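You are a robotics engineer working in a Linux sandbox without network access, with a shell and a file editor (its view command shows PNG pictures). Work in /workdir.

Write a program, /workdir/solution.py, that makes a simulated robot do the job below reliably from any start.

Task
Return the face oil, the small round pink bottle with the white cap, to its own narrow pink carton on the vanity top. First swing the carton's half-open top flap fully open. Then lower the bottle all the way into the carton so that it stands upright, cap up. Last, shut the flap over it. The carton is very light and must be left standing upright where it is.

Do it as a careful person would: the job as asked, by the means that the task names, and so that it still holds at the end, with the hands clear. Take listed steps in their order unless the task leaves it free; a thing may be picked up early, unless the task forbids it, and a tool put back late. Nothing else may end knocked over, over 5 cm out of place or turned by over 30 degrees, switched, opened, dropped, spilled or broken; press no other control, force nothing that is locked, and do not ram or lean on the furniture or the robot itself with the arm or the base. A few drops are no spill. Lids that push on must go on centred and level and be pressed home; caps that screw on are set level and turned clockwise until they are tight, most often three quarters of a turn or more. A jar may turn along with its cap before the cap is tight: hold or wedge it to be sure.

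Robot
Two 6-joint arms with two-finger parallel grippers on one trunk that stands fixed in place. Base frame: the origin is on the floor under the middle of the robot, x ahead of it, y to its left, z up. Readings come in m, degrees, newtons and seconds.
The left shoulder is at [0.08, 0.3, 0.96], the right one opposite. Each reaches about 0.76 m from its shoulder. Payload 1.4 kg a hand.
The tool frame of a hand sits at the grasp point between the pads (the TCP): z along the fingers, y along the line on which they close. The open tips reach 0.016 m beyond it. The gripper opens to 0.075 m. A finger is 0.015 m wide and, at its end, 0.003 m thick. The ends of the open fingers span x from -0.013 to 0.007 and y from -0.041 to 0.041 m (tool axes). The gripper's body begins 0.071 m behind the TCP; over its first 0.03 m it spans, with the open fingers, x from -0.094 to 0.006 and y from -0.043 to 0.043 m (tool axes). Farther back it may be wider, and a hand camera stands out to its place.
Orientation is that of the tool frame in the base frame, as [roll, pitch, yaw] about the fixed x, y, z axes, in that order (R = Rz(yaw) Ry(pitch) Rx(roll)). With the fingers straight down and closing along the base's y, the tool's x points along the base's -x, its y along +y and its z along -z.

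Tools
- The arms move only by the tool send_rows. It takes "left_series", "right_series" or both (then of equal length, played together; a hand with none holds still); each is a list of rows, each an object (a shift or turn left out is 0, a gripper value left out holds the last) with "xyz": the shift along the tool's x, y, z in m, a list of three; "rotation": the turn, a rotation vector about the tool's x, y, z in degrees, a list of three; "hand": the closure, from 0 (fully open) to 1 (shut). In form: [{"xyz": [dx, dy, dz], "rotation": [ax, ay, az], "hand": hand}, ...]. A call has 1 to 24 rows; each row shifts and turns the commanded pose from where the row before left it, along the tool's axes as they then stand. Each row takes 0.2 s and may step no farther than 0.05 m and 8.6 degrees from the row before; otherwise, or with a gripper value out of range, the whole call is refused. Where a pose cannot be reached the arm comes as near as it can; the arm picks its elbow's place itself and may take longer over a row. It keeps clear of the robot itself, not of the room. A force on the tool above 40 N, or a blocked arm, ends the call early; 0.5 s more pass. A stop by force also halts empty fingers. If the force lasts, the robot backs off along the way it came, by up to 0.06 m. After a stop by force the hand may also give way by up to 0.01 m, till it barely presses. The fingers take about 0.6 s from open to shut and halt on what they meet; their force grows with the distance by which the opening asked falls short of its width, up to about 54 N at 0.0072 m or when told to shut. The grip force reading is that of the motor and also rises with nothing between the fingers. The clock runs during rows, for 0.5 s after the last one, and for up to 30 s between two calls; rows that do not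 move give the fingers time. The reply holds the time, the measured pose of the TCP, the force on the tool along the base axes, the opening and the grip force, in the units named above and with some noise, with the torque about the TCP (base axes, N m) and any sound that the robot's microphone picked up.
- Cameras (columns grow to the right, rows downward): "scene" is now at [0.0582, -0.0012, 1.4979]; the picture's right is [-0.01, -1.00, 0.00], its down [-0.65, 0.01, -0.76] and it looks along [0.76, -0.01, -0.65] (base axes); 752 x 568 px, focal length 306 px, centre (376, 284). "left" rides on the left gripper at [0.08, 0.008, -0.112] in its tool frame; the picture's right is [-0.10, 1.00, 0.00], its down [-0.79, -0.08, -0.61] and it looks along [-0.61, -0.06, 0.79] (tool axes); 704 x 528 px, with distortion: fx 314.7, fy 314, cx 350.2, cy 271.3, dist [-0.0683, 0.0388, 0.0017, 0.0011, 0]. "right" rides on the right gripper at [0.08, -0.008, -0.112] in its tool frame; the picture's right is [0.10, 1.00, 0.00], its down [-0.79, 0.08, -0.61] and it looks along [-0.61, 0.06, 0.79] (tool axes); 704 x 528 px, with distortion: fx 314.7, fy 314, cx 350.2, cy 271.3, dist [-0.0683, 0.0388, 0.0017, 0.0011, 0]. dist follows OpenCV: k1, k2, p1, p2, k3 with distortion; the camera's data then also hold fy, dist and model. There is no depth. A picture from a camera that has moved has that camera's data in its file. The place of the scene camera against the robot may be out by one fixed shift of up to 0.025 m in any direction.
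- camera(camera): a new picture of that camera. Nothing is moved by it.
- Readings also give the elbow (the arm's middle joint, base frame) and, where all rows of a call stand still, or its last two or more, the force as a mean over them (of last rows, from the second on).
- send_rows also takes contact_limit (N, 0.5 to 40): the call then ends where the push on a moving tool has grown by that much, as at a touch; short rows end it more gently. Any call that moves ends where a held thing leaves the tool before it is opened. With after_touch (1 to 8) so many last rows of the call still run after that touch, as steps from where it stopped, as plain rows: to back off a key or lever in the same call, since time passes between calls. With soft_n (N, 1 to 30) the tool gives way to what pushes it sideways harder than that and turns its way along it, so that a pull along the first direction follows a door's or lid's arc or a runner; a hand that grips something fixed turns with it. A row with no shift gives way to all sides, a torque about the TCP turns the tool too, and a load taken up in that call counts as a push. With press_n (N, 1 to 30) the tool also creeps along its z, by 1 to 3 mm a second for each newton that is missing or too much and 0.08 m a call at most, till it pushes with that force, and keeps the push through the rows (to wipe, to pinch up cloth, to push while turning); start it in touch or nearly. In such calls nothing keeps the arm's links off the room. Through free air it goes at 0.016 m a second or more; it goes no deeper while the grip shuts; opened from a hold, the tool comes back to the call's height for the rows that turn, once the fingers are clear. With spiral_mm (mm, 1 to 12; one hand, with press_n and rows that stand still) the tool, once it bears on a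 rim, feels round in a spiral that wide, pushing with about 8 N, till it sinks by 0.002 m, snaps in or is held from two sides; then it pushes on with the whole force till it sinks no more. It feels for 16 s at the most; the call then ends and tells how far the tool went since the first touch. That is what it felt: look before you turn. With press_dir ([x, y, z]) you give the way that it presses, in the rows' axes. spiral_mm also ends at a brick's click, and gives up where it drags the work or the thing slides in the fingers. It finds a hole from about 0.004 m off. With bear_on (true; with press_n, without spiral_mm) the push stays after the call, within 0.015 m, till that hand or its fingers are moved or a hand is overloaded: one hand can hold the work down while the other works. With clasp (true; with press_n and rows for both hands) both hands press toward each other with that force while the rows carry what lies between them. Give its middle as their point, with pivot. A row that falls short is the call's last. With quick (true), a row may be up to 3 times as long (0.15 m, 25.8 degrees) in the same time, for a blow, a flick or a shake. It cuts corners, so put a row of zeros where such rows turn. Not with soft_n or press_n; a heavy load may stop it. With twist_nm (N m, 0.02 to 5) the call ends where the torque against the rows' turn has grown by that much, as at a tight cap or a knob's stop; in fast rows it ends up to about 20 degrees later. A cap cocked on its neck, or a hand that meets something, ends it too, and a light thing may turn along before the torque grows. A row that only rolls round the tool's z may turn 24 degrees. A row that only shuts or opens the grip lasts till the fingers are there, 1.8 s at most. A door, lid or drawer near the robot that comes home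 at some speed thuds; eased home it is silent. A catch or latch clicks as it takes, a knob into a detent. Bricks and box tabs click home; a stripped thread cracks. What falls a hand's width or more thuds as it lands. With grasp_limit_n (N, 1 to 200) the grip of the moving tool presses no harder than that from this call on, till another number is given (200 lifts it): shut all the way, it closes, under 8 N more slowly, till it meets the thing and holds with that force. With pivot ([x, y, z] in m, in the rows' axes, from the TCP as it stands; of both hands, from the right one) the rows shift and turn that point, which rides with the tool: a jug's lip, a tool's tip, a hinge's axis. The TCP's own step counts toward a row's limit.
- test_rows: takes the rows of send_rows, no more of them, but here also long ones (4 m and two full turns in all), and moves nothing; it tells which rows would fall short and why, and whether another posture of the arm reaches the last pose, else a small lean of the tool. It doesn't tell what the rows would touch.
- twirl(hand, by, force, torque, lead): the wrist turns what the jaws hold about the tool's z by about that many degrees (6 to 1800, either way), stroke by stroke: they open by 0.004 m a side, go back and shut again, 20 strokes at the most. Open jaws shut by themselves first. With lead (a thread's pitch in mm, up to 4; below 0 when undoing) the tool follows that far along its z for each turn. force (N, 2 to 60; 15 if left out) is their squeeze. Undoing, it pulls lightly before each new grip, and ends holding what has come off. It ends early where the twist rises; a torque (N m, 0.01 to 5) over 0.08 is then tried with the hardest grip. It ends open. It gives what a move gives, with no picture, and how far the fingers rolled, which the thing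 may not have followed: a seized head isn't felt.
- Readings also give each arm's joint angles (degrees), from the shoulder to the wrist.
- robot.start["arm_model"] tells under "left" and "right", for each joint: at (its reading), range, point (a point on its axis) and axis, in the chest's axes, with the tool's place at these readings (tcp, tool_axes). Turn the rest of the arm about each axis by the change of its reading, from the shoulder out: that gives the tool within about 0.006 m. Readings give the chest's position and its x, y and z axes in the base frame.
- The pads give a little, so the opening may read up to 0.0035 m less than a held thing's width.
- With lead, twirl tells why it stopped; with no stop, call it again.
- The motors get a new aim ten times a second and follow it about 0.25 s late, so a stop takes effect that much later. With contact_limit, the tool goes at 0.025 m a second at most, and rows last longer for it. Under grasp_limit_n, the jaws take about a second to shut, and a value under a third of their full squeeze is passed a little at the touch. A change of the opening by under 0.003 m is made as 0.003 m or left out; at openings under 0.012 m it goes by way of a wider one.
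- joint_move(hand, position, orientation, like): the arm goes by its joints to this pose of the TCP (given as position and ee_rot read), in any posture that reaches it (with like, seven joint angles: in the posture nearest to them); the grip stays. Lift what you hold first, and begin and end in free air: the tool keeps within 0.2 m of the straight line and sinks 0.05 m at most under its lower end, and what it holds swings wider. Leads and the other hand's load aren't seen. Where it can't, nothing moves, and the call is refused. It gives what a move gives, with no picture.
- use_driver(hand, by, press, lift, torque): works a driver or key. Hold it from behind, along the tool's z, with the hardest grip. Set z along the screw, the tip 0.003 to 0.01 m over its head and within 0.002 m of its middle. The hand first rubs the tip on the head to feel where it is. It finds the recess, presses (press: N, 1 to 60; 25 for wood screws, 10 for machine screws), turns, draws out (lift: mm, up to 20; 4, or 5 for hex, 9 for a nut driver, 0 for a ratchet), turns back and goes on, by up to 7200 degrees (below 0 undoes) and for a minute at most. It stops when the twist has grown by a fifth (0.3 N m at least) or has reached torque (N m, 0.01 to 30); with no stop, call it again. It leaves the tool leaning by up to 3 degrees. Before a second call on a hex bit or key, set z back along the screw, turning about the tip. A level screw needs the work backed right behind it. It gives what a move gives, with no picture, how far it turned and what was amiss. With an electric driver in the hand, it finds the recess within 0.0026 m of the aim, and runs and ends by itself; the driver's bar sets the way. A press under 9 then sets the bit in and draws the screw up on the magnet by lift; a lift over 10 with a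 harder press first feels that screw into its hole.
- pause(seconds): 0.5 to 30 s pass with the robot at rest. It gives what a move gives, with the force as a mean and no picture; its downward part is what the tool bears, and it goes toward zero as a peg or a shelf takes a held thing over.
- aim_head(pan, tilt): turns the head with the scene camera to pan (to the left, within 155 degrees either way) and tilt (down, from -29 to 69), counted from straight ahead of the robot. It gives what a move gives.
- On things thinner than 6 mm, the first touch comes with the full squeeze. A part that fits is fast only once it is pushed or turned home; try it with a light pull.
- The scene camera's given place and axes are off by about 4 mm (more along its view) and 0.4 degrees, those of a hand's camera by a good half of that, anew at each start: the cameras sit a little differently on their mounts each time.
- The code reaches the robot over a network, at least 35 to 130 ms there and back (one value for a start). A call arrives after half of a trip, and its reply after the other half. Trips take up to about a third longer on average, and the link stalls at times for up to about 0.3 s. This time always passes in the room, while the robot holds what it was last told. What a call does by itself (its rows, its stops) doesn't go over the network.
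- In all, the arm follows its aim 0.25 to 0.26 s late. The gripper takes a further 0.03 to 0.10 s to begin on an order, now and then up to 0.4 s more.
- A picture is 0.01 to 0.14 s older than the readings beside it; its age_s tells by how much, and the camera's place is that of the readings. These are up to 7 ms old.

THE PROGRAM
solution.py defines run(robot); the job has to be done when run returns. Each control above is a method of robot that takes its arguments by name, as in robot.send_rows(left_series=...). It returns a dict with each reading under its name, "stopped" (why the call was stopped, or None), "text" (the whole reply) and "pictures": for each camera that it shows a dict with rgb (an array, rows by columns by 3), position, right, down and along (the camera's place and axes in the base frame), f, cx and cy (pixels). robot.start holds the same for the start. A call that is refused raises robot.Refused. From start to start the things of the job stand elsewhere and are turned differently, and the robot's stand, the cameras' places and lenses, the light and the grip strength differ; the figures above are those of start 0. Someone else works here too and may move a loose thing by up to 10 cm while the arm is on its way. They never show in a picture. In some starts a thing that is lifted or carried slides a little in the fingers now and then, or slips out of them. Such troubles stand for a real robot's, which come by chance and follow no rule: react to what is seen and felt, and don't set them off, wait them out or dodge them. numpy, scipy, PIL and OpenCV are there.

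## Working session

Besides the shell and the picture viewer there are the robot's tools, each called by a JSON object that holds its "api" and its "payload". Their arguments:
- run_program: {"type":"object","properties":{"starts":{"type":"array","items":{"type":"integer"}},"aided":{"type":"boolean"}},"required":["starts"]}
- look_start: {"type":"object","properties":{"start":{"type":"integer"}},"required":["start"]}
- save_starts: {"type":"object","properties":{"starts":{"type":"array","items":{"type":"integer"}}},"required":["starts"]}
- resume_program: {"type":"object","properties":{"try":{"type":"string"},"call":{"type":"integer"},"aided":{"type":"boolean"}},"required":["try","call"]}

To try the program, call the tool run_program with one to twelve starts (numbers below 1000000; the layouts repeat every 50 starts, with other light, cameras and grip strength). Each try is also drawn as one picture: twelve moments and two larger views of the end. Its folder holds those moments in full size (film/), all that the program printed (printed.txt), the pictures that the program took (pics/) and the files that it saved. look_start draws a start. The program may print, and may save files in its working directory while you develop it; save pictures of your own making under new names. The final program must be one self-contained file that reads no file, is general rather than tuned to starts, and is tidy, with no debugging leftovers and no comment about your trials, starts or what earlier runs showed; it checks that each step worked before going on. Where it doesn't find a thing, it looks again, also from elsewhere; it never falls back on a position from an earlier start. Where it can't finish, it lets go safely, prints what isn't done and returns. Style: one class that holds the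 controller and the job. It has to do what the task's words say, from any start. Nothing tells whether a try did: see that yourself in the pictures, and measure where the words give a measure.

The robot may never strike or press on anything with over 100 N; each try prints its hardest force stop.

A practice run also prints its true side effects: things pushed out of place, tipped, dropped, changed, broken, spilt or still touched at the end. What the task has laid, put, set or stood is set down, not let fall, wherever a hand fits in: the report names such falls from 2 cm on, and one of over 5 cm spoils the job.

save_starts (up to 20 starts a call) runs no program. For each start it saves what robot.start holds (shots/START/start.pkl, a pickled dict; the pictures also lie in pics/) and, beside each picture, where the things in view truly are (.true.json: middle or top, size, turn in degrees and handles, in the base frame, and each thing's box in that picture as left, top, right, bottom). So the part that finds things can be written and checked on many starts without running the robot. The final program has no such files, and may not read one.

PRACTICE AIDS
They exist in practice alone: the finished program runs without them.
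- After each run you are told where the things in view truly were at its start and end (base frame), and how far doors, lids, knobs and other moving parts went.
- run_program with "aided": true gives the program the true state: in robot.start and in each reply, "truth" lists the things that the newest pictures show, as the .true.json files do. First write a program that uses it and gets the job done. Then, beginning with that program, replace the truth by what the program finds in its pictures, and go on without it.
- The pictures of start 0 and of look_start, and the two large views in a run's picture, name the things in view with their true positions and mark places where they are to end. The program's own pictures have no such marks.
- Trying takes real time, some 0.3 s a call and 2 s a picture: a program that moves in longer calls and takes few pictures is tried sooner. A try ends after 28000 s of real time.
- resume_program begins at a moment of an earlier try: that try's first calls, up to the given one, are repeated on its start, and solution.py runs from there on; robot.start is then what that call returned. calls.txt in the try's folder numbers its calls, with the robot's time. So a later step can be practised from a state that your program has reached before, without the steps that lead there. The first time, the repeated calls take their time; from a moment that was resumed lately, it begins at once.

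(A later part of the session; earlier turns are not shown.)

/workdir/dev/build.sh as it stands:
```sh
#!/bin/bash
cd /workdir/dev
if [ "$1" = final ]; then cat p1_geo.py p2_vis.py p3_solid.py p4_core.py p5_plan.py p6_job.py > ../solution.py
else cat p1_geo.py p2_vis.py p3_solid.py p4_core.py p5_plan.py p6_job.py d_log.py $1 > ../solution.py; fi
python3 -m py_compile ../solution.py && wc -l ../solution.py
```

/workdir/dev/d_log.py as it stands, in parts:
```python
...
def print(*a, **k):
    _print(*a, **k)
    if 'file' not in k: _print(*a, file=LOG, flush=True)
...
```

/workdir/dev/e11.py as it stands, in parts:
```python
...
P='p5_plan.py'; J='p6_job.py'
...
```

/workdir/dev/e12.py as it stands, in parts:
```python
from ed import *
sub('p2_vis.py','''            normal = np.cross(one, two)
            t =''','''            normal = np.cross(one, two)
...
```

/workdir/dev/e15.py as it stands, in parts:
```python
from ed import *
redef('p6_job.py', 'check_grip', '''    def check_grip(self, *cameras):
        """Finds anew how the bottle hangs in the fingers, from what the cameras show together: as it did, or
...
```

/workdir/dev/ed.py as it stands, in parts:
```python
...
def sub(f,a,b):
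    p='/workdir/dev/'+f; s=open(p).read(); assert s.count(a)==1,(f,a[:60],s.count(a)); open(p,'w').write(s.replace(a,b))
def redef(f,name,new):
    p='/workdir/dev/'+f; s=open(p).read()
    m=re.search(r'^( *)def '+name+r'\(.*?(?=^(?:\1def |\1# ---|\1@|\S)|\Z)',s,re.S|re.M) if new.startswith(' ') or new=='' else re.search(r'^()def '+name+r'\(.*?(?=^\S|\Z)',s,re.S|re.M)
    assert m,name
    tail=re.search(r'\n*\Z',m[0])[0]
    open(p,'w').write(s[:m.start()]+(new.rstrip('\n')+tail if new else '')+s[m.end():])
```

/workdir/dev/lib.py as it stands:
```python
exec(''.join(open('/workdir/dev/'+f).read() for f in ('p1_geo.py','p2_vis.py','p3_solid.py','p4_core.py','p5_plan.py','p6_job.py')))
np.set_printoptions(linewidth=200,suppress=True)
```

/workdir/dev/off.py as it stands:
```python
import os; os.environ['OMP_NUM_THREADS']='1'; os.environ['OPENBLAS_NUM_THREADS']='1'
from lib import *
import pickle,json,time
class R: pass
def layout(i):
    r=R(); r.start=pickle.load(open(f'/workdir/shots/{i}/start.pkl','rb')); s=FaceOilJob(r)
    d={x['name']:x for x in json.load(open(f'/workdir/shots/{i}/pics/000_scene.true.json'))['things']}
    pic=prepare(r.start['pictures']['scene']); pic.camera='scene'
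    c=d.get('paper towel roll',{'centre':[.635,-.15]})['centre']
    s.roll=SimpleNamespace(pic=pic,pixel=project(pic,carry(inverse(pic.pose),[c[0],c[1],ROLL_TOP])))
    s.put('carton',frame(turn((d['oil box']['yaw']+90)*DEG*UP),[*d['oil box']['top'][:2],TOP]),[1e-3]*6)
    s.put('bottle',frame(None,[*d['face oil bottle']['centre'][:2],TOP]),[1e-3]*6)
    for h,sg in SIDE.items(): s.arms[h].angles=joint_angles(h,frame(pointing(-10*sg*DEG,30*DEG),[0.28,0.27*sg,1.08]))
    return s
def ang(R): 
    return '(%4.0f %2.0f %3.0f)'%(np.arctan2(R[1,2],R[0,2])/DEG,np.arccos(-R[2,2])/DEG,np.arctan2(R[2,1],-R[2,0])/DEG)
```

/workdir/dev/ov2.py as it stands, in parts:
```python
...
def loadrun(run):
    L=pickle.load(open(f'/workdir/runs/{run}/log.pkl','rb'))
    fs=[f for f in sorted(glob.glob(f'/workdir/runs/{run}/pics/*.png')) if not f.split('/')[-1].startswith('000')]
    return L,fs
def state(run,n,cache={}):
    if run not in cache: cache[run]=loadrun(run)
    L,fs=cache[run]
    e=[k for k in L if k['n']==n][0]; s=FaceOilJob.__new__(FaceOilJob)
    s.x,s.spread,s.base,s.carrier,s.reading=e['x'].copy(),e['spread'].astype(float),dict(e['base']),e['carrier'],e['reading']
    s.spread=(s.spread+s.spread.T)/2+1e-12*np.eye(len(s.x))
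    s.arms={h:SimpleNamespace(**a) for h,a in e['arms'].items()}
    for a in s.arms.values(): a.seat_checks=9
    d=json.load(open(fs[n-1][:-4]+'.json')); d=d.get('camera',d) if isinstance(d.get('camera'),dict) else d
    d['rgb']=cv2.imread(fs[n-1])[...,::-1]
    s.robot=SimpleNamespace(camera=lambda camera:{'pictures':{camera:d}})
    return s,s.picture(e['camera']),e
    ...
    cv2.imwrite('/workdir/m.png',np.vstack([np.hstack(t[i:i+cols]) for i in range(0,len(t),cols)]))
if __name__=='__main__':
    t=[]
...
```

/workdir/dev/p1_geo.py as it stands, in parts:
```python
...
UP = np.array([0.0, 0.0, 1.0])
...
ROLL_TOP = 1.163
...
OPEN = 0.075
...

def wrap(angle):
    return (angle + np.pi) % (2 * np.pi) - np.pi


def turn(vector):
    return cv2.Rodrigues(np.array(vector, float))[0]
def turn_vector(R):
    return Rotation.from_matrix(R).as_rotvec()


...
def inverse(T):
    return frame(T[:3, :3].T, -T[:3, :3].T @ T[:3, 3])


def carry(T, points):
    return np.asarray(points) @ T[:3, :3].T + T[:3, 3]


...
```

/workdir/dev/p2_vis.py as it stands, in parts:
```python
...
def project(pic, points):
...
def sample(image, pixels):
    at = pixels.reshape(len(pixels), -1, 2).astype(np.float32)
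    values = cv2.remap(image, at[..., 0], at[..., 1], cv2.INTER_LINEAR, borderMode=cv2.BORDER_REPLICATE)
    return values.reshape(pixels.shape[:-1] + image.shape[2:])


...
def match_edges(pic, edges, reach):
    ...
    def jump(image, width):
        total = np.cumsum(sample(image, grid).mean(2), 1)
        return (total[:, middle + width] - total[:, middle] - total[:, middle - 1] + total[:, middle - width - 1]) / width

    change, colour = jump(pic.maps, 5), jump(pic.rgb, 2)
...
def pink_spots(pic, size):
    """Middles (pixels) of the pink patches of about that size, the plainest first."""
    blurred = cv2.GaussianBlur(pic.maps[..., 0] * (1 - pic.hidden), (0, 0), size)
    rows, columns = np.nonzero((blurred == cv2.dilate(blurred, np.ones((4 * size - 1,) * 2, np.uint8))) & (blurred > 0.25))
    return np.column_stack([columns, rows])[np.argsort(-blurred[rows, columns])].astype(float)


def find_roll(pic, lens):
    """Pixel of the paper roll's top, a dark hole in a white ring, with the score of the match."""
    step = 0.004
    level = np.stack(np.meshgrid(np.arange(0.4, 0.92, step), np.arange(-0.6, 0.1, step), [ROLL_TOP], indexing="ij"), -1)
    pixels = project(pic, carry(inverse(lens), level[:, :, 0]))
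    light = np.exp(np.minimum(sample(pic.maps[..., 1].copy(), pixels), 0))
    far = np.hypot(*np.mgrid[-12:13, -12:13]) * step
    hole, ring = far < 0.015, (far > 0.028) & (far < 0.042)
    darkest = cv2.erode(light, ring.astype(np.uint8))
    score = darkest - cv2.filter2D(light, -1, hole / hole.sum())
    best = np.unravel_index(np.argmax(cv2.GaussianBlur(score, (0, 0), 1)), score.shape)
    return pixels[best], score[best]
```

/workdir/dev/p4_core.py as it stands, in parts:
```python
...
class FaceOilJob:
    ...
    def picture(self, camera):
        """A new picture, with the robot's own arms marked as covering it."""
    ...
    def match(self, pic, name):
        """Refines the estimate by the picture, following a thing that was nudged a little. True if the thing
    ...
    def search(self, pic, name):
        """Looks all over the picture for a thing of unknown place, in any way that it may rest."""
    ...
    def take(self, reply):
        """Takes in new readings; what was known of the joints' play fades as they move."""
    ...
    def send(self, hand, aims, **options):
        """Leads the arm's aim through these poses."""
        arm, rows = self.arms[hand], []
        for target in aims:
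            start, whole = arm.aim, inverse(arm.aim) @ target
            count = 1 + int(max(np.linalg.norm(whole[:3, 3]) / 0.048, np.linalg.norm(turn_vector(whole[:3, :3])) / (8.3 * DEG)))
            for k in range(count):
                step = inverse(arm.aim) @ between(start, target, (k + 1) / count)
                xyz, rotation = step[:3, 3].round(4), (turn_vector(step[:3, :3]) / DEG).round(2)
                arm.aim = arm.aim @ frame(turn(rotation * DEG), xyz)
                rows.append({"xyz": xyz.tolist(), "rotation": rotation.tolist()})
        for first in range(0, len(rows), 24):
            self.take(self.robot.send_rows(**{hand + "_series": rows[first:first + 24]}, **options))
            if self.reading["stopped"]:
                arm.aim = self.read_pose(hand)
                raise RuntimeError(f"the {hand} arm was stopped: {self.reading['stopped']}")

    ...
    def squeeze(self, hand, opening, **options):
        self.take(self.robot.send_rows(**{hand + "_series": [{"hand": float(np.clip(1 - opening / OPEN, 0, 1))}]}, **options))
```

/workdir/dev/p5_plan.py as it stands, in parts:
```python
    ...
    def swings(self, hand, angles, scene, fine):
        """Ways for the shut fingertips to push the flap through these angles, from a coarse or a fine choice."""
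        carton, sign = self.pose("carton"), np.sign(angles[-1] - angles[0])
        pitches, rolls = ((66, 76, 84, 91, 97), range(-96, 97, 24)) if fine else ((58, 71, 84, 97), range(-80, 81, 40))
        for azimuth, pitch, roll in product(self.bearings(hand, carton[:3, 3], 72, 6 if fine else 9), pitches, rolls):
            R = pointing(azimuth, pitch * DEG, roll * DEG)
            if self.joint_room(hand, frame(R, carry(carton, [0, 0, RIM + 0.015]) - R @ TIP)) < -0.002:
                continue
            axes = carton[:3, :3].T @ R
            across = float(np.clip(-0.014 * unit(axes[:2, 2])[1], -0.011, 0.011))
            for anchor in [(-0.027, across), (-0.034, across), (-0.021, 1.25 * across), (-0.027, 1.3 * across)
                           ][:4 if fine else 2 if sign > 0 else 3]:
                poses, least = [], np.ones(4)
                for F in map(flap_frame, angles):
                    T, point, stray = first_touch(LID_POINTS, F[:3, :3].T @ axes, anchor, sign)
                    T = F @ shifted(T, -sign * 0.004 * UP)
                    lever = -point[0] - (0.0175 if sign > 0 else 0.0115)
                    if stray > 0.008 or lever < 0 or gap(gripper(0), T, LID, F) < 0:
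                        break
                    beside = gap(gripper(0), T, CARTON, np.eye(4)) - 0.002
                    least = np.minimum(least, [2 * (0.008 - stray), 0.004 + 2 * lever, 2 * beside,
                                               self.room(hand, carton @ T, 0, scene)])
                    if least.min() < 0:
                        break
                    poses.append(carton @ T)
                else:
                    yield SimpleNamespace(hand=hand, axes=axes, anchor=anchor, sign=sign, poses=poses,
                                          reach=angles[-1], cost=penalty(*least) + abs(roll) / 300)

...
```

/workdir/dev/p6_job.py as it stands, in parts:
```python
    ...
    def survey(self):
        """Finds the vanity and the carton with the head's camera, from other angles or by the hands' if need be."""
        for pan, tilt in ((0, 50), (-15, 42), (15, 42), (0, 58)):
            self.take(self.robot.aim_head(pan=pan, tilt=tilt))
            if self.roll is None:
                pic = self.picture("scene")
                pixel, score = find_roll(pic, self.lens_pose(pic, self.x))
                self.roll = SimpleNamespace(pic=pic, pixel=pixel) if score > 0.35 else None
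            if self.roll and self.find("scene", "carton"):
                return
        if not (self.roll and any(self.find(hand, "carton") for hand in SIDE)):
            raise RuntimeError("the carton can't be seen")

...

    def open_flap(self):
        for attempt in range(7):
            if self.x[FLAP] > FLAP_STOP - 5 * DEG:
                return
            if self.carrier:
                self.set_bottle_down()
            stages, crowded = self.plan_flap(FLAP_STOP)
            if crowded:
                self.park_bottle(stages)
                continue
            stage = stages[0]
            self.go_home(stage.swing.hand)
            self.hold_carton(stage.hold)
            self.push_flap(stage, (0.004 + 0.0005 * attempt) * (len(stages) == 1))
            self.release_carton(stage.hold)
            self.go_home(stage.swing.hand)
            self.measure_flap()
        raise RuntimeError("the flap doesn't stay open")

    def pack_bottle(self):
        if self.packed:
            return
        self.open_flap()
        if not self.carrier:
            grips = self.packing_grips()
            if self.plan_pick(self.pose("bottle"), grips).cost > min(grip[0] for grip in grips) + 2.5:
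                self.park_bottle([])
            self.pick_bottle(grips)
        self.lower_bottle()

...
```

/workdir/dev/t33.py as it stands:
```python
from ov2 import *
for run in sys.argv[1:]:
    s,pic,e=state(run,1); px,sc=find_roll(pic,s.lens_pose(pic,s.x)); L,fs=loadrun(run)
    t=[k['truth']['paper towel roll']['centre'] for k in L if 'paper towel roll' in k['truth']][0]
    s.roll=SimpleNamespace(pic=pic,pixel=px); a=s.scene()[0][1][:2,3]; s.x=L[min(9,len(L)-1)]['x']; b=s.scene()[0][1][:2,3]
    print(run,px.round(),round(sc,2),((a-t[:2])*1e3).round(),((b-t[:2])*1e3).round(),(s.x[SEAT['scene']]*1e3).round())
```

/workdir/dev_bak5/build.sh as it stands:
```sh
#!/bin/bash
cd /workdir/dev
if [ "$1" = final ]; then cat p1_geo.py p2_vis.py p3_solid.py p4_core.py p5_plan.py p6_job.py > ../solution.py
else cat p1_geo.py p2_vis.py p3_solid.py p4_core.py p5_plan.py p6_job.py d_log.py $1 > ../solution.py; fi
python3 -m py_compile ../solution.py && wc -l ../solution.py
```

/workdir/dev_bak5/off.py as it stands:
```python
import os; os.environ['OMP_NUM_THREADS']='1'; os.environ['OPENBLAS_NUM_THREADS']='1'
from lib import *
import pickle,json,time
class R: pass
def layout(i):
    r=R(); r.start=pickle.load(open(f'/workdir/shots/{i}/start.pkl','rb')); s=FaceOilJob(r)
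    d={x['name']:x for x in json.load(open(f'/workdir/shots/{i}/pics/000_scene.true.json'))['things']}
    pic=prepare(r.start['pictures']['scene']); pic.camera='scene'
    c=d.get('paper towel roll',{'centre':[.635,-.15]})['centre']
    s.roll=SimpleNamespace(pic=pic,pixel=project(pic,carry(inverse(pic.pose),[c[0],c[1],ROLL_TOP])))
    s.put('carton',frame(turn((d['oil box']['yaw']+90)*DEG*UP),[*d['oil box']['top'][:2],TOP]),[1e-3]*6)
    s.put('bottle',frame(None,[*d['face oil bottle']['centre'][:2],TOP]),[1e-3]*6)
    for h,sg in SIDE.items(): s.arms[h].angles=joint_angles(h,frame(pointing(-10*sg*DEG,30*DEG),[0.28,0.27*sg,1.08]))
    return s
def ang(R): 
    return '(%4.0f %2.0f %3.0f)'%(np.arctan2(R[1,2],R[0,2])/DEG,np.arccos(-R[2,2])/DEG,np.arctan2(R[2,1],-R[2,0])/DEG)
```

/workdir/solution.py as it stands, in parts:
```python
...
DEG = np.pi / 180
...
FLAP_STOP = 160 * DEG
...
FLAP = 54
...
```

```bash
cd /workdir/dev; cat > t34.py <<'EOF'
from ov2 import *
from multiprocessing import Pool
def scores(pic,lens,variant):
    step = 0.004
    level = np.stack(np.meshgrid(np.arange(0.4, 0.92, step), np.arange(-0.6, 0.1, step), [ROLL_TOP], indexing="ij"), -1)[:,:,0]
    def seen(points): 
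        maps = sample(pic.maps, project(pic, carry(inverse(lens), points))); return np.exp(np.minimum(maps[...,1],0)), maps[...,0]
    light,pink=seen(level)
    far = np.hypot(*np.mgrid[-12:13, -12:13]) * step
    hole, ring = far < 0.015, (far > 0.028) & (far < 0.042)
    white = light if variant==0 else light*(1-pink)
    darkest = cv2.erode(white.astype(np.float32), ring.astype(np.uint8))
    score = darkest - cv2.filter2D(light, -1, hole / hole.sum())
    if variant==2:
        toward=(lens[:3,3]-level)*[1,1,0]; toward/=np.linalg.norm(toward,axis=2,keepdims=True); side=toward[...,[1,0,2]]*[1,-1,0]
        wall=np.min([ (lambda l,p:l*(1-p))(*seen(level+0.045*toward+a*side-d*UP)) for d in np.arange(0.03,0.2,0.02) for a in (-0.02,0,0.02)],0)
        score=np.minimum(darkest,1.3*wall)- cv2.filter2D(light, -1, hole / hole.sum())
    return level,cv2.GaussianBlur(score.astype(np.float32), (0, 0), 1)
def report(name,pic,lens,t):
    o=name
    for v in range(3):
        level,sc=scores(pic,lens,v); near=np.linalg.norm(level[...,:2]-t[:2],axis=2)<0.05
        o+='  %.2f/%.2f'%(sc[near].max(),sc[~near].max())
    return o
def one(a):
    try:
        if a.isdigit():
            s=layout(int(a)); s.robot.camera=lambda camera:{'pictures':s.robot.start['pictures']}; pic=s.picture('scene')
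            T=json.load(open(f'/workdir/shots/{a}/pics/000_scene.true.json')); T=T if isinstance(T,list) else T.get('things',T)
            t=[k['centre'] for k in T if k['name']=='paper towel roll'][0]
        else:
            s,pic,e=state(a,1); L,fs=loadrun(a)
            if pic.camera!='scene': return None
            t=[k['truth']['paper towel roll']['centre'] for k in L if 'paper towel roll' in k['truth']][0]
        return report(a,pic,pic.pose,np.array(t))+' %s'%np.round(t[:2],3)
    except Exception as e: return None
if __name__=='__main__':
    runs=[r for r in sorted(os.listdir('/workdir/runs')) if r>='018']
    with Pool(2) as P:
        for o in P.imap(one,[str(i) for i in range(50)]+runs):
            if o: print(o,flush=True)
EOF
timeout 550 python3 t34.py > t34.out; wc -l t34.out; python3 - <<'EOF'
import numpy as np
rows=[l.split() for l in open('/workdir/dev/t34.out')]
for v in range(3):
    a=np.array([[float(x) for x in r[1+v].split('/')] for r in rows]); d=a[:,0]-a[:,1]
    print(v,'true min %.2f false max %.2f margin min %.2f'%(a[:,0].min(),a[:,1].max(),d.min()),[(rows[i][0],rows[i][1+v]) for i in np.argsort(d)[:5]])
EOF
awk '{print $5,$6}' t34.out | tr -d '[]' | sort -n | sed -n '1p;$p'; awk '{print $6}' t34.out | tr -d '[]' | sort -n | sed -n '1p;$p'
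```

```text
93 t34.out
0 true min 0.49 false max 0.67 margin min -0.09 [('031_start166', '0.58/0.67'), ('032_start166', '0.59/0.66'), ('43', '0.57/0.51'), ('16', '0.60/0.51'), ('030_start109', '0.59/0.32')]
1 true min 0.44 false max 0.51 margin min 0.06 [('43', '0.57/0.51'), ('031_start166', '0.58/0.35'), ('032_start166', '0.59/0.33'), ('13', '0.47/0.05'), ('019_start33', '0.50/0.08')]
2 true min 0.44 false max 0.51 margin min 0.06 [('43', '0.57/0.51'), ('13', '0.47/0.03'), ('020_start97', '0.44/-0.00'), ('025_start97', '0.44/-0.00'), ('028_start97', '0.45/-0.00')]
 0.585
 0.735
0.585
0.735
```

```bash
cd /workdir/dev; cat > t35.py <<'EOF'
from t34 import *
t=[]
for a in ('43','16'):
    s=layout(int(a)); s.robot.camera=lambda camera:{'pictures':s.robot.start['pictures']}; pic=s.picture('scene')
    T=json.load(open(f'/workdir/shots/{a}/pics/000_scene.true.json')); T=T if isinstance(T,list) else T.get('things',T)
    tr=np.array([k['centre'] for k in T if k['name']=='paper towel roll'][0])
    level,sc=scores(pic,pic.pose,2 if a=='43' else 0); near=np.linalg.norm(level[...,:2]-tr[:2],axis=2)<0.05
    i=np.unravel_index(np.argmax(np.where(near,-1,sc)),sc.shape); px=project(pic,carry(inverse(pic.pose),level[i])); print(a,level[i],px,tr)
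    im=np.ascontiguousarray(pic.rgb[...,::-1].clip(0,255).astype(np.uint8)); cv2.circle(im,tuple(px.astype(int)),22,(0,255,0),1); t.append(im[60:420,120:700])
cv2.imwrite('/workdir/m.png',np.hstack(t))
EOF
python3 t35.py; python3 - <<'EOF'
import re,numpy as np
a=np.array([[float(x) for x in re.search(r'\[(.*)\]',l).group(1).split()] for l in open('/workdir/dev/t34.out')]); print(a.min(0),a.max(0))
EOF
```

```text
43 [ 0.684 -0.16   1.163] [501.54916781 156.98806855] [ 0.635 -0.15   1.021]
16 [0.412 0.096 1.163] [303.85256536 308.98594392] [ 0.635 -0.2    1.021]
[ 0.585 -0.35 ] [ 0.735 -0.15 ]
```

View /workdir/m.png

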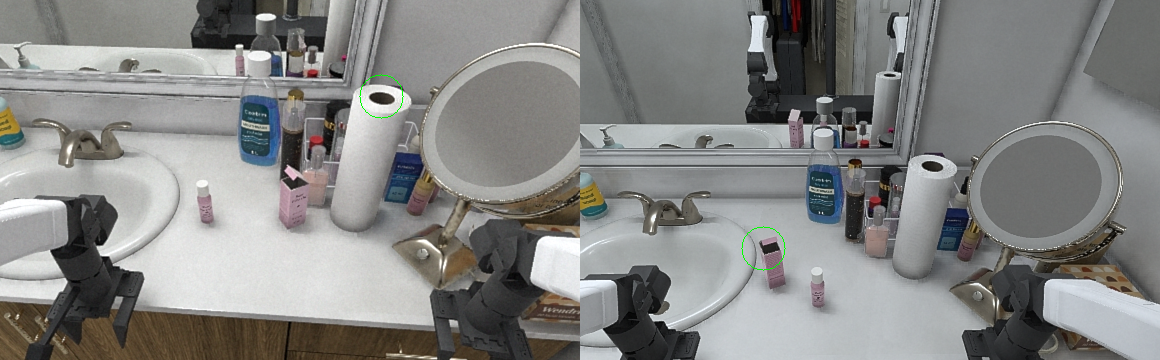

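```bash
cd /workdir/dev; python3 - <<'EOF'
import numpy as np
rows=[l.split() for l in open('/workdir/dev/t34.out') if not l.startswith('43 ')]
for v in range(3):
    a=np.array([[float(x) for x in r[1+v].split('/')] for r in rows]); d=a[:,0]-a[:,1]
    print(v,'true min %.2f false max %.2f margin min %.2f'%(a[:,0].min(),a[:,1].max(),d.min()),[(rows[i][0],rows[i][1+v]) for i in np.argsort(-a[:,1])[:6]])
EOF
cat ed.py; python3 v.py 032_start128 0 140 'go,route,squeeze' | cut -c1-230
```

```text
0 true min 0.49 false max 0.67 margin min -0.09 [('031_start166', '0.58/0.67'), ('032_start166', '0.59/0.66'), ('16', '0.60/0.51'), ('030_start109', '0.59/0.32'), ('24', '0.55/0.21'), ('030_start110', '0.57/0.20')]
1 true min 0.44 false max 0.35 margin min 0.23 [('031_start166', '0.58/0.35'), ('032_start166', '0.59/0.33'), ('16', '0.58/0.13'), ('019_start20', '0.58/0.12'), ('020_start90', '0.59/0.12'), ('020_start69', '0.58/0.12')]
2 true min 0.44 false max 0.08 margin min 0.44 [('3', '0.57/0.08'), ('5', '0.61/0.05'), ('029_start104', '0.52/0.04'), ('13', '0.47/0.03'), ('028_start69', '0.58/0.03'), ('025_start69', '0.58/0.03')]
import re
def sub(f,a,b):
    p='/workdir/dev/'+f; s=open(p).read(); assert s.count(a)==1,(f,a[:60],s.count(a)); open(p,'w').write(s.replace(a,b))
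def redef(f,name,new):
    p='/workdir/dev/'+f; s=open(p).read()
    m=re.search(r'^( *)def '+name+r'\(.*?(?=^(?:\1def |\1# ---|\1@|\S)|\Z)',s,re.S|re.M) if new.startswith(' ') or new=='' else re.search(r'^()def '+name+r'\(.*?(?=^\S|\Z)',s,re.S|re.M)
    assert m,name
    tail=re.search(r'\n*\Z',m[0])[0]
    open(p,'w').write(s[:m.start()]+(new.rstrip('\n')+tail if new else '')+s[m.end():])
c0 >> get_ready
c9 search#2 c | flap 44.9 box [ .5954 -0.0189] 155.1 | T flap 45.0 box [0.597, -0.006] 156.0 tilt None bot [0.454, .051, .922] 0
c9 find#2 scene c | flap 44.9 box [ .5954 -0.0189] 155.1 | T flap 45.0 box [0.597, -0.006] 156.0 tilt None bot [0.454, .051, .922] 0
c10 search#3 b | flap 45.0 box [ .5944 -0.0189] 155.0 bot [0.4513 .0388 .9225] .0 | T flap 45.0 box [0.597, -0.006] 156.0 tilt None bot [0.454, .051, .922] 0
c10 find#3 scene b | flap 45.0 box [ .5944 -0.0189] 155.0 bot [0.4513 .0388 .9225] .0 | T flap 45.0 box [0.597, -0.006] 156.0 tilt None bot [0.454, .051, .922] 0
c12 find#4 L c fl 44/45 box-6-1 -0° @597,-6,156 t0 bot-6-1+0 z0 t0/0
c15 find#5 R c fl 45/45 box-4+1 -0° @597,-6,156 t0 bot-4+1+0 z0 t0/0
c20 read_flap#8 True {'carton': 185, 'flap': 47} fl 46/45 box-3+0 -0° @597,-6,156 t0 bot-3+1+0 z0 t0/0
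c20 >> find_bottle
c22 find#9 L b fl 46/45 box-3+1 -0° @597,-6,156 t0 bot-3+1+0 z0 t0/0
c22 >> open_flap
c22 PLAN flap cinf 
c22 PLAN flap c5.4 66 c2.7 grip(180 68 0) push L(120 84 -80) ; 160 c1.5 press(129 86 -40) push R(-109 97 -0)
c22 >> park_bottle
c22 PLAN park c4.2 (array([0.386, .003, .88 ]), array([0., ., 1.]))
c22 >> pick_bottle
c22 PLAN pick c0.0 L (-20 52 0) in bottle (-20 52 0) open .05
c27 #10 L b b.83/60 c.91/83 f.18/11 su 1.0 fl 46/45 box-3+1 -0° @597,-6,156 t0 bot-3+1+0 z0 t0/0
c29 #11 L b b.82/99 c.93/47 f.04/27 su 1.0 fl 46/45 box-3+1 -0° @597,-6,156 t0 bot-3+2+0 z0 t0/0
c31 #12 L b b.81/111 c.93/43 f.00/28 su 1.4 fl 46/45 box-4+2 -0° @597,-6,156 t0 bot-4+2+0 z0 t0/0
c33 #13 L b b.84/100 c.92/24 f.00/26 su .7 fl 46/45 box-4+1 -0° @597,-6,156 t0 bot-4+2+0 z0 t0/0
c35 #14 L b b.90/103 c.95/20 f.00/26 su .8 fl 46/45 box-4+2 -0° @597,-6,156 t0 bot-4+2+0 z0 t0/0
c39 grip#15 .81/95 .81/95 n2 e25 fl 46/45 box-4+2 -0° @597,-6,156 t0 bot-4+0+2 z21 t1/1
c39 >> set_bottle_down
c40 STOPPED stopped in row 11 (L hand): the held thing L the tool; the commanded pose is now the measured one
While opening the flap: the L arm was stopped: stopped in row 11 (L hand): the held thing L the tool; the commanded pose is now the measured one.
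c40 >> recover
c45 find#16 scene c fl 46/45 box-4+1 -0° @597,-6,156 t0
c46 search#17 b fl 46/45 box-4+1 -0° @597,-6,156 t0 bot-4+1+0 z0 t0/0
c46 find#17 scene b fl 46/45 box-4+1 -0° @597,-6,156 t0 bot-4+1+0 z0 t0/0
c48 find#18 L c fl 46/45 box-4+1 -0° @597,-6,156 t0 bot-4+1+0 z0 t0/0
c50 find#19 R c fl 46/45 box-4+1 -0° @597,-6,156 t0 bot-4+1+0 z0 t0/0
c55 read_flap#22 True {'carton': 180, 'flap': 42} fl 46/45 box-3+2 +0° @597,-6,156 t0 bot-3+1+0 z0 t0/0
c55 >> find_bottle
c58 find#23 L b fl 46/45 box-3+2 +0° @597,-6,156 t0 bot-3+1+0 z0 t0/0
c58 >> open_flap
c58 PLAN flap c5.5 66 c2.8 grip(180 68 0) push L(120 84 -80) ; 160 c1.5 press(129 86 -40) push R(-109 97 -0)
c58 PLAN flap c5.4 66 c2.7 grip(180 68 0) push L(120 84 -80) ; 160 c1.5 press(129 86 -40) push R(-109 97 -0)
c59 >> hold_carton
c63 #24 R c c.98/156 f.93/32 su 2.2 fl 46/45 box-1+4 +0° @597,-6,156 t0 bot-1+2+0 z0 t0/0
c65 #25 R c c.97/166 f.98/31 su .8 fl 46/45 box-1+4 +0° @597,-6,156 t0 bot-1+2+0 z0 t0/0
c67 #26 R c c.97/175 f.96/30 su .5 fl 46/45 box-1+4 +0° @597,-6,156 t0 bot-1+2+0 z0 t0/0
c69 #27 R c c.95/178 f.95/29 su 1.1 fl 45/45 box-1+4 +0° @597,-6,156 t0 bot-1+2+0 z0 t0/0
c71 >> push_flap
c76 #28 L c c.87/165 f.67/22 su 2.1 fl 45/45 box-3+2 -0° @598,-5,156 t1 bot-2+2+0 z0 t0/0
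c78 #29 L c c.87/174 f.60/13 su 1.1 fl 45/45 box-2+2 -0° @598,-5,156 t1 bot-1+2+0 z0 t0/0
c80 #30 L c c.85/186 f.86/9 su .8 fl 45/45 box-3+2 -0° @598,-5,156 t0 bot-2+2+0 z0 t0/0
c82 #31 L c c.87/183 f.65/8 su .9 fl 45/45 box-3+2 -0° @598,-5,156 t0 bot-1+2+0 z0 t0/0
c84 #32 R c c.91/103 f.85/17 su 2.4 fl 55/54 box-2+3 -2° @598,-5,156 t0 bot-2+3+0 z0 t0/0
c85 #33 L c c.86/168 su 2.5 fl 55/54 box-2+3 -0° @598,-5,156 t0 bot-1+3+0 z0 t0/0
c87 >> release_carton
c101 read_flap#36 True {'carton': 173, 'flap': 23} fl 64/63 box-1+5 -0° @598,-6,156 t0 bot-2+3+0 z0 t0/0
c101 PLAN flap c2.2 160 c1.6 press(130 86 -40) push R(-127 58 -0)
c103 >> hold_carton
c106 #37 L c c.94/206 f.44/60 su .8 fl 64/63 box-2+5 +0° @598,-6,156 t0 bot-2+3+0 z0 t0/0
c108 #38 L c c.94/241 f.28/62 su .9 fl 64/63 box-2+5 +0° @598,-6,156 t0 bot-2+3+0 z0 t0/0
c110 #39 L c c.93/260 f.70/66 su .9 fl 64/63 box-2+5 +0° @598,-6,156 t0 bot-2+3+0 z0 t0/0
c112 #40 L c c.93/273 f.69/64 su .5 fl 64/63 box-2+5 +0° @598,-6,156 t0 bot-2+3+0 z0 t0/0
c116 lean L 3 moved [ .8 .3 -1.9] F [-0.9, .0, 2.9]
c116 >> push_flap
c120 #41 R c c.96/163 f.81/14 su .9 fl 64/63 box-2+5 +0° @598,-6,156 t0 bot-2+3+0 z0 t0/0
c122 #42 R c c.97/169 f.83/10 su 1.3 fl 64/63 box-2+5 +0° @598,-6,156 t0 bot-2+3+0 z0 t0/0
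c124 #43 R c c.96/176 f.71/9 su 1.0 fl 64/63 box-2+5 +0° @598,-6,156 t0 bot-2+3+0 z0 t0/0
c126 #44 R c c.96/179 f.85/9 su 2.5 fl 64/63 box-1+5 +0° @598,-6,156 t0 bot-2+3+0 z0 t0/0
c132 #45 L c c.93/269 f.70/54 su 2.7 fl 95/94 box-2+4 +1° @598,-6,155 t0 bot-2+4+0 z0 t0/0
c133 #46 R c c.88/163 f.71/8 su 1.3 fl 95/94 box-2+4 +1° @598,-6,155 t0 bot-2+3+0 z0 t0/0
c135 #47 L c c.98/269 f.71/68 su 1.1 fl 138/137 box-2+4 +0° @598,-6,155 t0 bot-2+4+0 z0 t0/0
c136 #48 R c c.85/162 f.57/8 su .7 fl 138/137 box-2+4 +0° @598,-6,155 t0 bot-2+3+0 z0 t0/0
c138 #49 L c c.98/270 f.76/70 su 1.5 fl 153/152 box-2+3 +0° @598,-5,154 t0 bot-2+3+0 z0 t0/0
c139 #50 R c c.90/164 f.67/6 su .7 fl 153/152 box-2+3 +0° @598,-5,154 t0 bot-2+3+0 z0 t0/0
```

```bash
cd /workdir/dev; python3 - <<'EOF'
from ed import *
redef('p2_vis.py','find_roll','''def find_roll(pic, lens):
    """Pixel of the paper roll's top, a dark hole in a white ring over a white wall, with the score of the match."""
    def seen(points):
        maps = sample(pic.maps, project(pic, carry(inverse(lens), points)))
        return np.exp(np.minimum(maps[..., 1], 0)), 1 - maps[..., 0]

    step = 0.004
    level = np.stack(np.broadcast_arrays(*np.mgrid[0.4:0.92:step, -0.6:0.1:step], ROLL_TOP), -1)
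    toward = (lens[:3, 3] - level) * [1, 1, 0]
    toward /= np.linalg.norm(toward, axis=2, keepdims=True)
    wall = np.min([np.multiply(*seen(level + 0.045 * toward + aside * np.cross(UP, toward) - down * UP))
                   for down in np.arange(0.03, 0.2, 0.02) for aside in (-0.02, 0, 0.02)], 0)
    light, plain = seen(level)
    far = np.hypot(*np.mgrid[-12:13, -12:13]) * step
    hole, ring = far < 0.015, (far > 0.028) & (far < 0.042)
    white = np.minimum(cv2.erode(light * plain, ring.astype(np.uint8)), 1.3 * wall)
    score = cv2.GaussianBlur(white - cv2.filter2D(light, -1, hole / hole.sum()), (0, 0), 1)
    best = np.unravel_index(np.argmax(score), score.shape)
    return project(pic, carry(inverse(lens), level[best])), score[best]
''')
sub('p6_job.py','if score > 0.35 else None','if score > 0.22 else None')
EOF
cat off.py | head -20; python3 t33.py 032_start166 032_start128 031_start113 020_start97; grep -n "" ../runs/032_start128/say.txt | sed -n '/look#47/,/read_flap/p' | cut -c1-260
```

```text
import os; os.environ['OMP_NUM_THREADS']='1'; os.environ['OPENBLAS_NUM_THREADS']='1'
from lib import *
import pickle,json,time
class R: pass
def layout(i):
    r=R(); r.start=pickle.load(open(f'/workdir/shots/{i}/start.pkl','rb')); s=FaceOilJob(r)
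    d={x['name']:x for x in json.load(open(f'/workdir/shots/{i}/pics/000_scene.true.json'))['things']}
    pic=prepare(r.start['pictures']['scene']); pic.camera='scene'
    c=d.get('paper towel roll',{'centre':[.635,-.15]})['centre']
    s.roll=SimpleNamespace(pic=pic,pixel=project(pic,carry(inverse(pic.pose),[c[0],c[1],ROLL_TOP])))
    s.put('carton',frame(turn((d['oil box']['yaw']+90)*DEG*UP),[*d['oil box']['top'][:2],TOP]),[1e-3]*6)
    s.put('bottle',frame(None,[*d['face oil bottle']['centre'][:2],TOP]),[1e-3]*6)
    for h,sg in SIDE.items(): s.arms[h].angles=joint_angles(h,frame(pointing(-10*sg*DEG,30*DEG),[0.28,0.27*sg,1.08]))
    return s
def ang(R): 
    return '(%4.0f %2.0f %3.0f)'%(np.arctan2(R[1,2],R[0,2])/DEG,np.arccos(-R[2,2])/DEG,np.arctan2(R[2,1],-R[2,0])/DEG)
032_start166 [499. 125.] 0.59 [21. -4.] [4. 6.] [-2. 10. -3.  0. -7. -3.]
032_start128 [511. 153.] 0.56 [ -1. -12.] [-4.  3.] [-13.   0.  -0.  -3.  -0.  -3.]
031_start113 [576. 176.] 0.51 [-17.  -6.] [-4. 13.] [-12.  -8.  15.   3.  -2.  -6.]
020_start97 [448. 181.] 0.44 [-1.  2.] [ 2. -1.] [ 4. -5. 10.  0.  2. -0.]
130:303.2 c135    look#47 left carton True car 0.98/269 fla 0.71/68 su 1.1 | flap 138.3 box [ 0.596  -0.0024] 155.5 bot [0.4068 0.0216 0.9225] 0.0 | T flap 137.3 box [0.598, -0.006] 155.0 tilt 0 bot [0.409, 0.018, 0.922] 0
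131:303.2 c136    look#48 right carton True car 0.85/162 fla 0.57/8 su 0.7 | flap 138.4 box [ 0.596  -0.0023] 155.5 bot [0.4068 0.0215 0.9225] 0.0 | T flap 137.3 box [0.598, -0.006] 155.0 tilt 0 bot [0.409, 0.018, 0.922] 0
132:306.8 c138    look#49 left carton True car 0.98/270 fla 0.76/70 su 1.5 | flap 152.9 box [ 0.5956 -0.0021] 154.3 bot [0.4068 0.0215 0.9225] 0.0 | T flap 152.0 box [0.598, -0.005] 154.0 tilt 0 bot [0.409, 0.018, 0.922] 0
133:306.8 c139    look#50 right carton True car 0.90/164 fla 0.67/6 su 0.7 | flap 153.0 box [ 0.5955 -0.0019] 154.3 bot [0.4067 0.0215 0.9225] 0.0 | T flap 152.0 box [0.598, -0.005] 154.0 tilt 0 bot [0.409, 0.018, 0.922] 0
134:309.1 c140    go right [0.5339 0.0049 1.0215] miss [ 0.2 -1.8  1.2] F [-3.7, -3.9, -0.6]
135:311.0 c141    go right [0.5368 0.0035 1.0304] miss [-0.8  0.7  0.7] F [-6.6, -3.5, -3.2]
136:314.3 c142    go right [ 0.5416 -0.021   1.0617] miss [-0.4  1.1 -2. ] F [0.1, 0.7, -2.4]
137:314.3 c142   >> release_carton
138:316.2 c143    go left [0.6182 0.0184 1.0052] miss [ 0.8  0.4 -1.1] F [5.4, -1.5, -1.8]
139:319.5 c144    go left [0.6408 0.0323 1.0347] miss [-1.  -0.5 -0.3] F [-8.8, 0.9, -0.9]
140:319.5 c144   route right 2 [ 0.28 -0.27  1.08] (10 30 0) doubt 0.0043
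141:326.5 c146   route left 2 [0.519 0.055 1.047] (-41 50 0) doubt 0.0044
142:333.9 c149   squeeze left 0.075 0.0751 0.1
143:333.9 c149   route right 1 [ 0.461 -0.068  1.033] (29 62 0) doubt 0.0042
144:339.4 c151   squeeze right 0.075 0.0751 0.0
145:339.4 c154   read_flap#53 True {'carton': 160, 'flap': 35} | flap 155.6 box [0.5963 0.0005] 153.7 bot [0.407  0.0213 0.9225] 0.0 | T flap 155.2 box [0.598, -0.005] 153.0 tilt 0 bot [0.409, 0.018, 0.922] 0
```

```bash
cd /workdir/runs; grep -h "read_flap" 02[5-9]_*/say.txt 03*/say.txt | python3 -c "
import sys,re
import numpy as np
a=[]
for l in sys.stdin:
    m=re.search(r'\| flap (\S+) .*T flap (\S+)',l)
    if m and 'True' in l and m[2]!='None': a.append((float(m[2]),float(m[1])))
a=np.array(a)
for lo,hi in ((140,170),(-5,20),(20,140)):
    b=a[(a[:,0]>lo)&(a[:,0]<hi)]; print(lo,hi,len(b),'err mean %.2f sd %.2f min %.1f max %.1f'%((b[:,1]-b[:,0]).mean(),(b[:,1]-b[:,0]).std(),(b[:,1]-b[:,0]).min(),(b[:,1]-b[:,0]).max()))
    if lo!=20: print(sorted(map(tuple,b.tolist())))
"; cd ../dev; cat mock.py; awk '{print $NF}' mock.out | tr -d s | sort -n | tail -8; grep -v FAIL mock.out | awk '{print $3}' | tr -d n | sort -n | tail -5
```

```text
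140 170 43 err mean 0.80 sd 0.66 min -1.4 max 1.7
[(155.2, 155.6), (160.0, 158.6), (160.0, 159.4), (160.0, 159.7), (160.0, 159.7), (160.0, 159.8), (160.0, 160.1), (160.0, 160.3), (160.0, 160.3), (160.0, 160.5), (160.0, 160.5), (160.0, 160.5), (160.0, 160.5), (160.0, 160.6), (160.0, 160.7), (160.0, 160.7), (160.0, 160.7), (160.0, 160.8), (160.0, 160.8), (160.0, 160.9), (160.0, 160.9), (160.0, 160.9), (160.0, 160.9), (160.0, 160.9), (160.0, 160.9), (160.0, 161.0), (160.0, 161.0), (160.0, 161.0), (160.0, 161.1), (160.0, 161.2), (160.0, 161.2), (160.0, 161.3), (160.0, 161.3), (160.0, 161.3), (160.0, 161.3), (160.0, 161.5), (160.0, 161.5), (160.0, 161.5), (160.0, 161.6), (160.0, 161.7), (160.0, 161.7), (160.0, 161.7), (160.0, 161.7)]
-5 20 22 err mean 0.14 sd 0.33 min -1.1 max 0.6
[(-0.0, -1.1), (-0.0, -0.1), (-0.0, -0.1), (-0.0, -0.0), (-0.0, -0.0), (-0.0, 0.1), (-0.0, 0.1), (-0.0, 0.1), (-0.0, 0.2), (-0.0, 0.2), (-0.0, 0.2), (-0.0, 0.2), (-0.0, 0.2), (-0.0, 0.3), (-0.0, 0.3), (-0.0, 0.3), (-0.0, 0.3), (-0.0, 0.4), (-0.0, 0.4), (-0.0, 0.6), (-0.0, 0.6), (0.1, 0.0)]
20 140 51 err mean 0.61 sd 0.59 min -0.7 max 2.0
# kinematic mock of the whole job
from off import *
import sys,traceback
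from multiprocessing import Pool
class Ref(Exception): pass
class M(FaceOilJob):
    def opening(s,h): return s.op[h]
    def follow(s,hand,poses,free=True):
        for T in poses:
            q=joint_angles(hand,T); s.jr=min(s.jr,np.minimum(q-LOW,HIGH-q).min())
            s.vr=min(s.vr,(room_between(arm_bodies(hand,T,s.op[hand]),s.scene(OTHER[hand])),s.where+':'+'<'.join(f.name for f in traceback.extract_stack()[-2:-5:-1])))
        s.arms[hand].angles=np.clip(joint_angles(hand,poses[-1]),LOW,HIGH); s.n+=1
    def lean(s,h,f): pass
    def doubt(s,h): return .002
    def squeeze(s,h,o,**k): s.op[h]=o if not k else (girth(inverse(s.pose(h))@s.pose('bottle')) if k['grasp_limit_n']>5 else s.op[h]-.01)
    def look(s,c,n): return True
    def read_flap(s,*a): return True
    def find(s,c,n): return True
    def cap_in_carton(s): return s.carrier is None and "bottle" not in s.base
    def survey(s): pass
    def check_grip(s,*a): pass
    def check_packed(s,*a): pass
    def hold_carton(s,h):
        try: super().hold_carton(h)
        except RuntimeError as e:
            if 'fingertips' not in str(e): raise
    def plan_parking(s,*a): s.notes+=' PARK'; return super().plan_parking(*a)
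    def plan_stages(s,*a): p=super().plan_stages(*a); s.notes+=' f%.1f'%p.cost; return p
    def lowering(s,h,held,only=None):
        p=super().lowering(h,held,only)
        if only is not None and p.cost<np.inf: s.notes+=' drop%.0f'%(p.lowest*1e3-2)
        return p
def one(i):
    s=layout(i%50); s.__class__=M; s.op={h:OPEN for h in SIDE}; s.robot.Refused=Ref; s.n=0; s.jr=9; s.vr=(9,''); s.notes=''; t=time.time()
    if i>=200:
        g=np.random.default_rng(i); d=np.r_[g.normal(0,.006,2),0]
        for n in ('carton','bottle'): s.put(n,shifted(s.pose(n),d)@frame(turn(g.normal(0,.02)*UP)),[1e-3]*6)
        s.roll.pixel=s.roll.pixel+g.normal(0,3,2)
    elif i>=50:
        g=np.random.default_rng(i); name=('bottle','carton')[i//50%2]; other=('carton','bottle')[i//50%2]; V=s.scene()[0][1][:3,3]
        while 1:
            p=s.pose(name)[:3,3]+g.uniform(.04,.1)*heading(g.uniform(0,7)); r=p-V
            if -.21<r[0]<.02 and .1<r[1]<.37 and np.linalg.norm(p-s.pose(other)[:3,3])>.07: break
        s.put(name,frame(s.pose(name)[:3,:3],p),[1e-3]*6); s.notes+=' mv '+name
    try:
        for s.where in ('take_stock','open_flap','pack_bottle','shut_flap','draw_back'): getattr(s,s.where)()
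        r='ok'
    except Exception as e: r='FAIL %s %r @%s'%(s.where,e,' < '.join('%s'%f.name for f in traceback.extract_tb(e.__traceback__)[:0:-1]))
    return '%3d %s n%d jr%.1f room%.1f(%s)%s %.0fs'%(i,r,s.n,s.jr/DEG,s.vr[0]*1e3,s.vr[1] if s.vr[0]<0 else '',s.notes,time.time()-t)
if __name__=='__main__':
  a=[int(i) for i in sys.argv[1:] if ':' not in i]+[k for i in sys.argv[1:] if ':' in i for k in range(*map(int,i.split(':')))]
  with Pool(2) as P:
    for o in P.imap(one,a): print(o,flush=True)
69
79
101
121
123
210
225
265
101
105
106
108
112
```

```bash
cd /workdir/dev; python3 - <<'EOF'
from ed import *
sub('p6_job.py','''    def open_flap(self):
        for attempt in range(7):
            if self.x[FLAP] > FLAP_STOP - 5 * DEG:
                return
''','''    def open_flap(self, slack=2.5 * DEG):
        for attempt in range(7):
            if self.x[FLAP] > FLAP_STOP - slack - attempt // 3 * 2 * DEG:
                return
''')
sub('p6_job.py','''        self.open_flap()
        if not self.carrier:''','''        self.open_flap(slack=8 * DEG)
        if not self.carrier:''')
sub('p5_plan.py','''            for anchor in [(-0.027, across), (-0.034, across), (-0.021, 1.25 * across), (-0.027, 1.3 * across)
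                           ][:4 if fine else 2 if sign > 0 else 3]:
''','''            anchors = [(-0.027, across), (-0.034, across), (-0.021, 1.25 * across), (-0.027, 1.3 * across)]
            for anchor in anchors if fine else anchors[:2 + (sign < 0)]:
''')
EOF
./build.sh final; awk 'length>120{print FILENAME":"FNR": "length}' p[1-6]*.py; python3 -m pyflakes ../solution.py 2>&1 | head; python3 - <<'EOF'
import ast,re
src=open('/workdir/solution.py').read(); t=ast.parse(src)
names=set()
for n in ast.walk(t):
    if isinstance(n,ast.FunctionDef): names.add(n.name)
for n in t.body:
    if isinstance(n,ast.Assign):
        for x in ast.walk(n.targets[0]):
            if isinstance(x,ast.Name): names.add(x.id)
for n in sorted(names):
    c=len(re.findall(r'\b'+n+r'\b',src))
    if c<2: print(n,c)
# unused locals
for f in ast.walk(t):
    if isinstance(f,ast.FunctionDef):
        st={x.id for x in ast.walk(f) if isinstance(x,ast.Name) and isinstance(x.ctx,ast.Store)}|{a.arg for a in f.args.args}
        ld={x.id for x in ast.walk(f) if isinstance(x,ast.Name) and isinstance(x.ctx,ast.Load)}
        if st-ld-{'_','self'}: print(f.name,st-ld-{'_','self'})
EOF
```

```text
1722 ../solution.py
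p2_vis.py:192: 122
p2_vis.py:288: 123
p4_core.py:322: 128
p4_core.py:384: 126
python3.13: No module named pyflakes
__init__ 1
wrap 1
```

```bash
cd /workdir/dev; cat lib.py; python3 - <<'EOF'
from ed import *
sub('p1_geo.py','''def wrap(angle):
    return (angle + np.pi) % (2 * np.pi) - np.pi


''','')
sub('p2_vis.py','''        return (total[:, middle + width] - total[:, middle] - total[:, middle - 1] + total[:, middle - width - 1]) / width
''','''        after, before = total[:, middle + width] - total[:, middle], total[:, middle - 1] - total[:, middle - width - 1]
        return (after - before) / width
''')
sub('p2_vis.py','''    rows, columns = np.nonzero((blurred == cv2.dilate(blurred, np.ones((4 * size - 1,) * 2, np.uint8))) & (blurred > 0.25))
''','''    highest = cv2.dilate(blurred, np.ones((4 * size - 1,) * 2, np.uint8))
    rows, columns = np.nonzero((blurred == highest) & (blurred > 0.25))
''')
sub('p4_core.py','''            count = 1 + int(max(np.linalg.norm(whole[:3, 3]) / 0.048, np.linalg.norm(turn_vector(whole[:3, :3])) / (8.3 * DEG)))
''','''            far, turned = np.linalg.norm(whole[:3, 3]), np.linalg.norm(turn_vector(whole[:3, :3]))
            count = 1 + int(max(far / 0.048, turned / (8.3 * DEG)))
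''')
sub('p4_core.py','''        self.take(self.robot.send_rows(**{hand + "_series": [{"hand": float(np.clip(1 - opening / OPEN, 0, 1))}]}, **options))
''','''        row = {"hand": float(np.clip(1 - opening / OPEN, 0, 1))}
        self.take(self.robot.send_rows(**{hand + "_series": [row]}, **options))
''')
EOF
echo 'def wrap(a): return (a+np.pi)%(2*np.pi)-np.pi' >> lib.py; ./build.sh final; awk 'length>120{print FILENAME":"FNR": "length}' p[1-6]*.py; cp -r ../dev ../dev_bak6; python3 mock.py 0 16 2>&1 | tail -3
```

```text
exec(''.join(open('/workdir/dev/'+f).read() for f in ('p1_geo.py','p2_vis.py','p3_solid.py','p4_core.py','p5_plan.py','p6_job.py')))
np.set_printoptions(linewidth=200,suppress=True)
1722 ../solution.py
  0 ok n68 jr10.4 room11.0() f2.2 drop13 f1.5 15s
 16 ok n73 jr10.4 room5.2() f2.5 drop13 f1.6 13s
```

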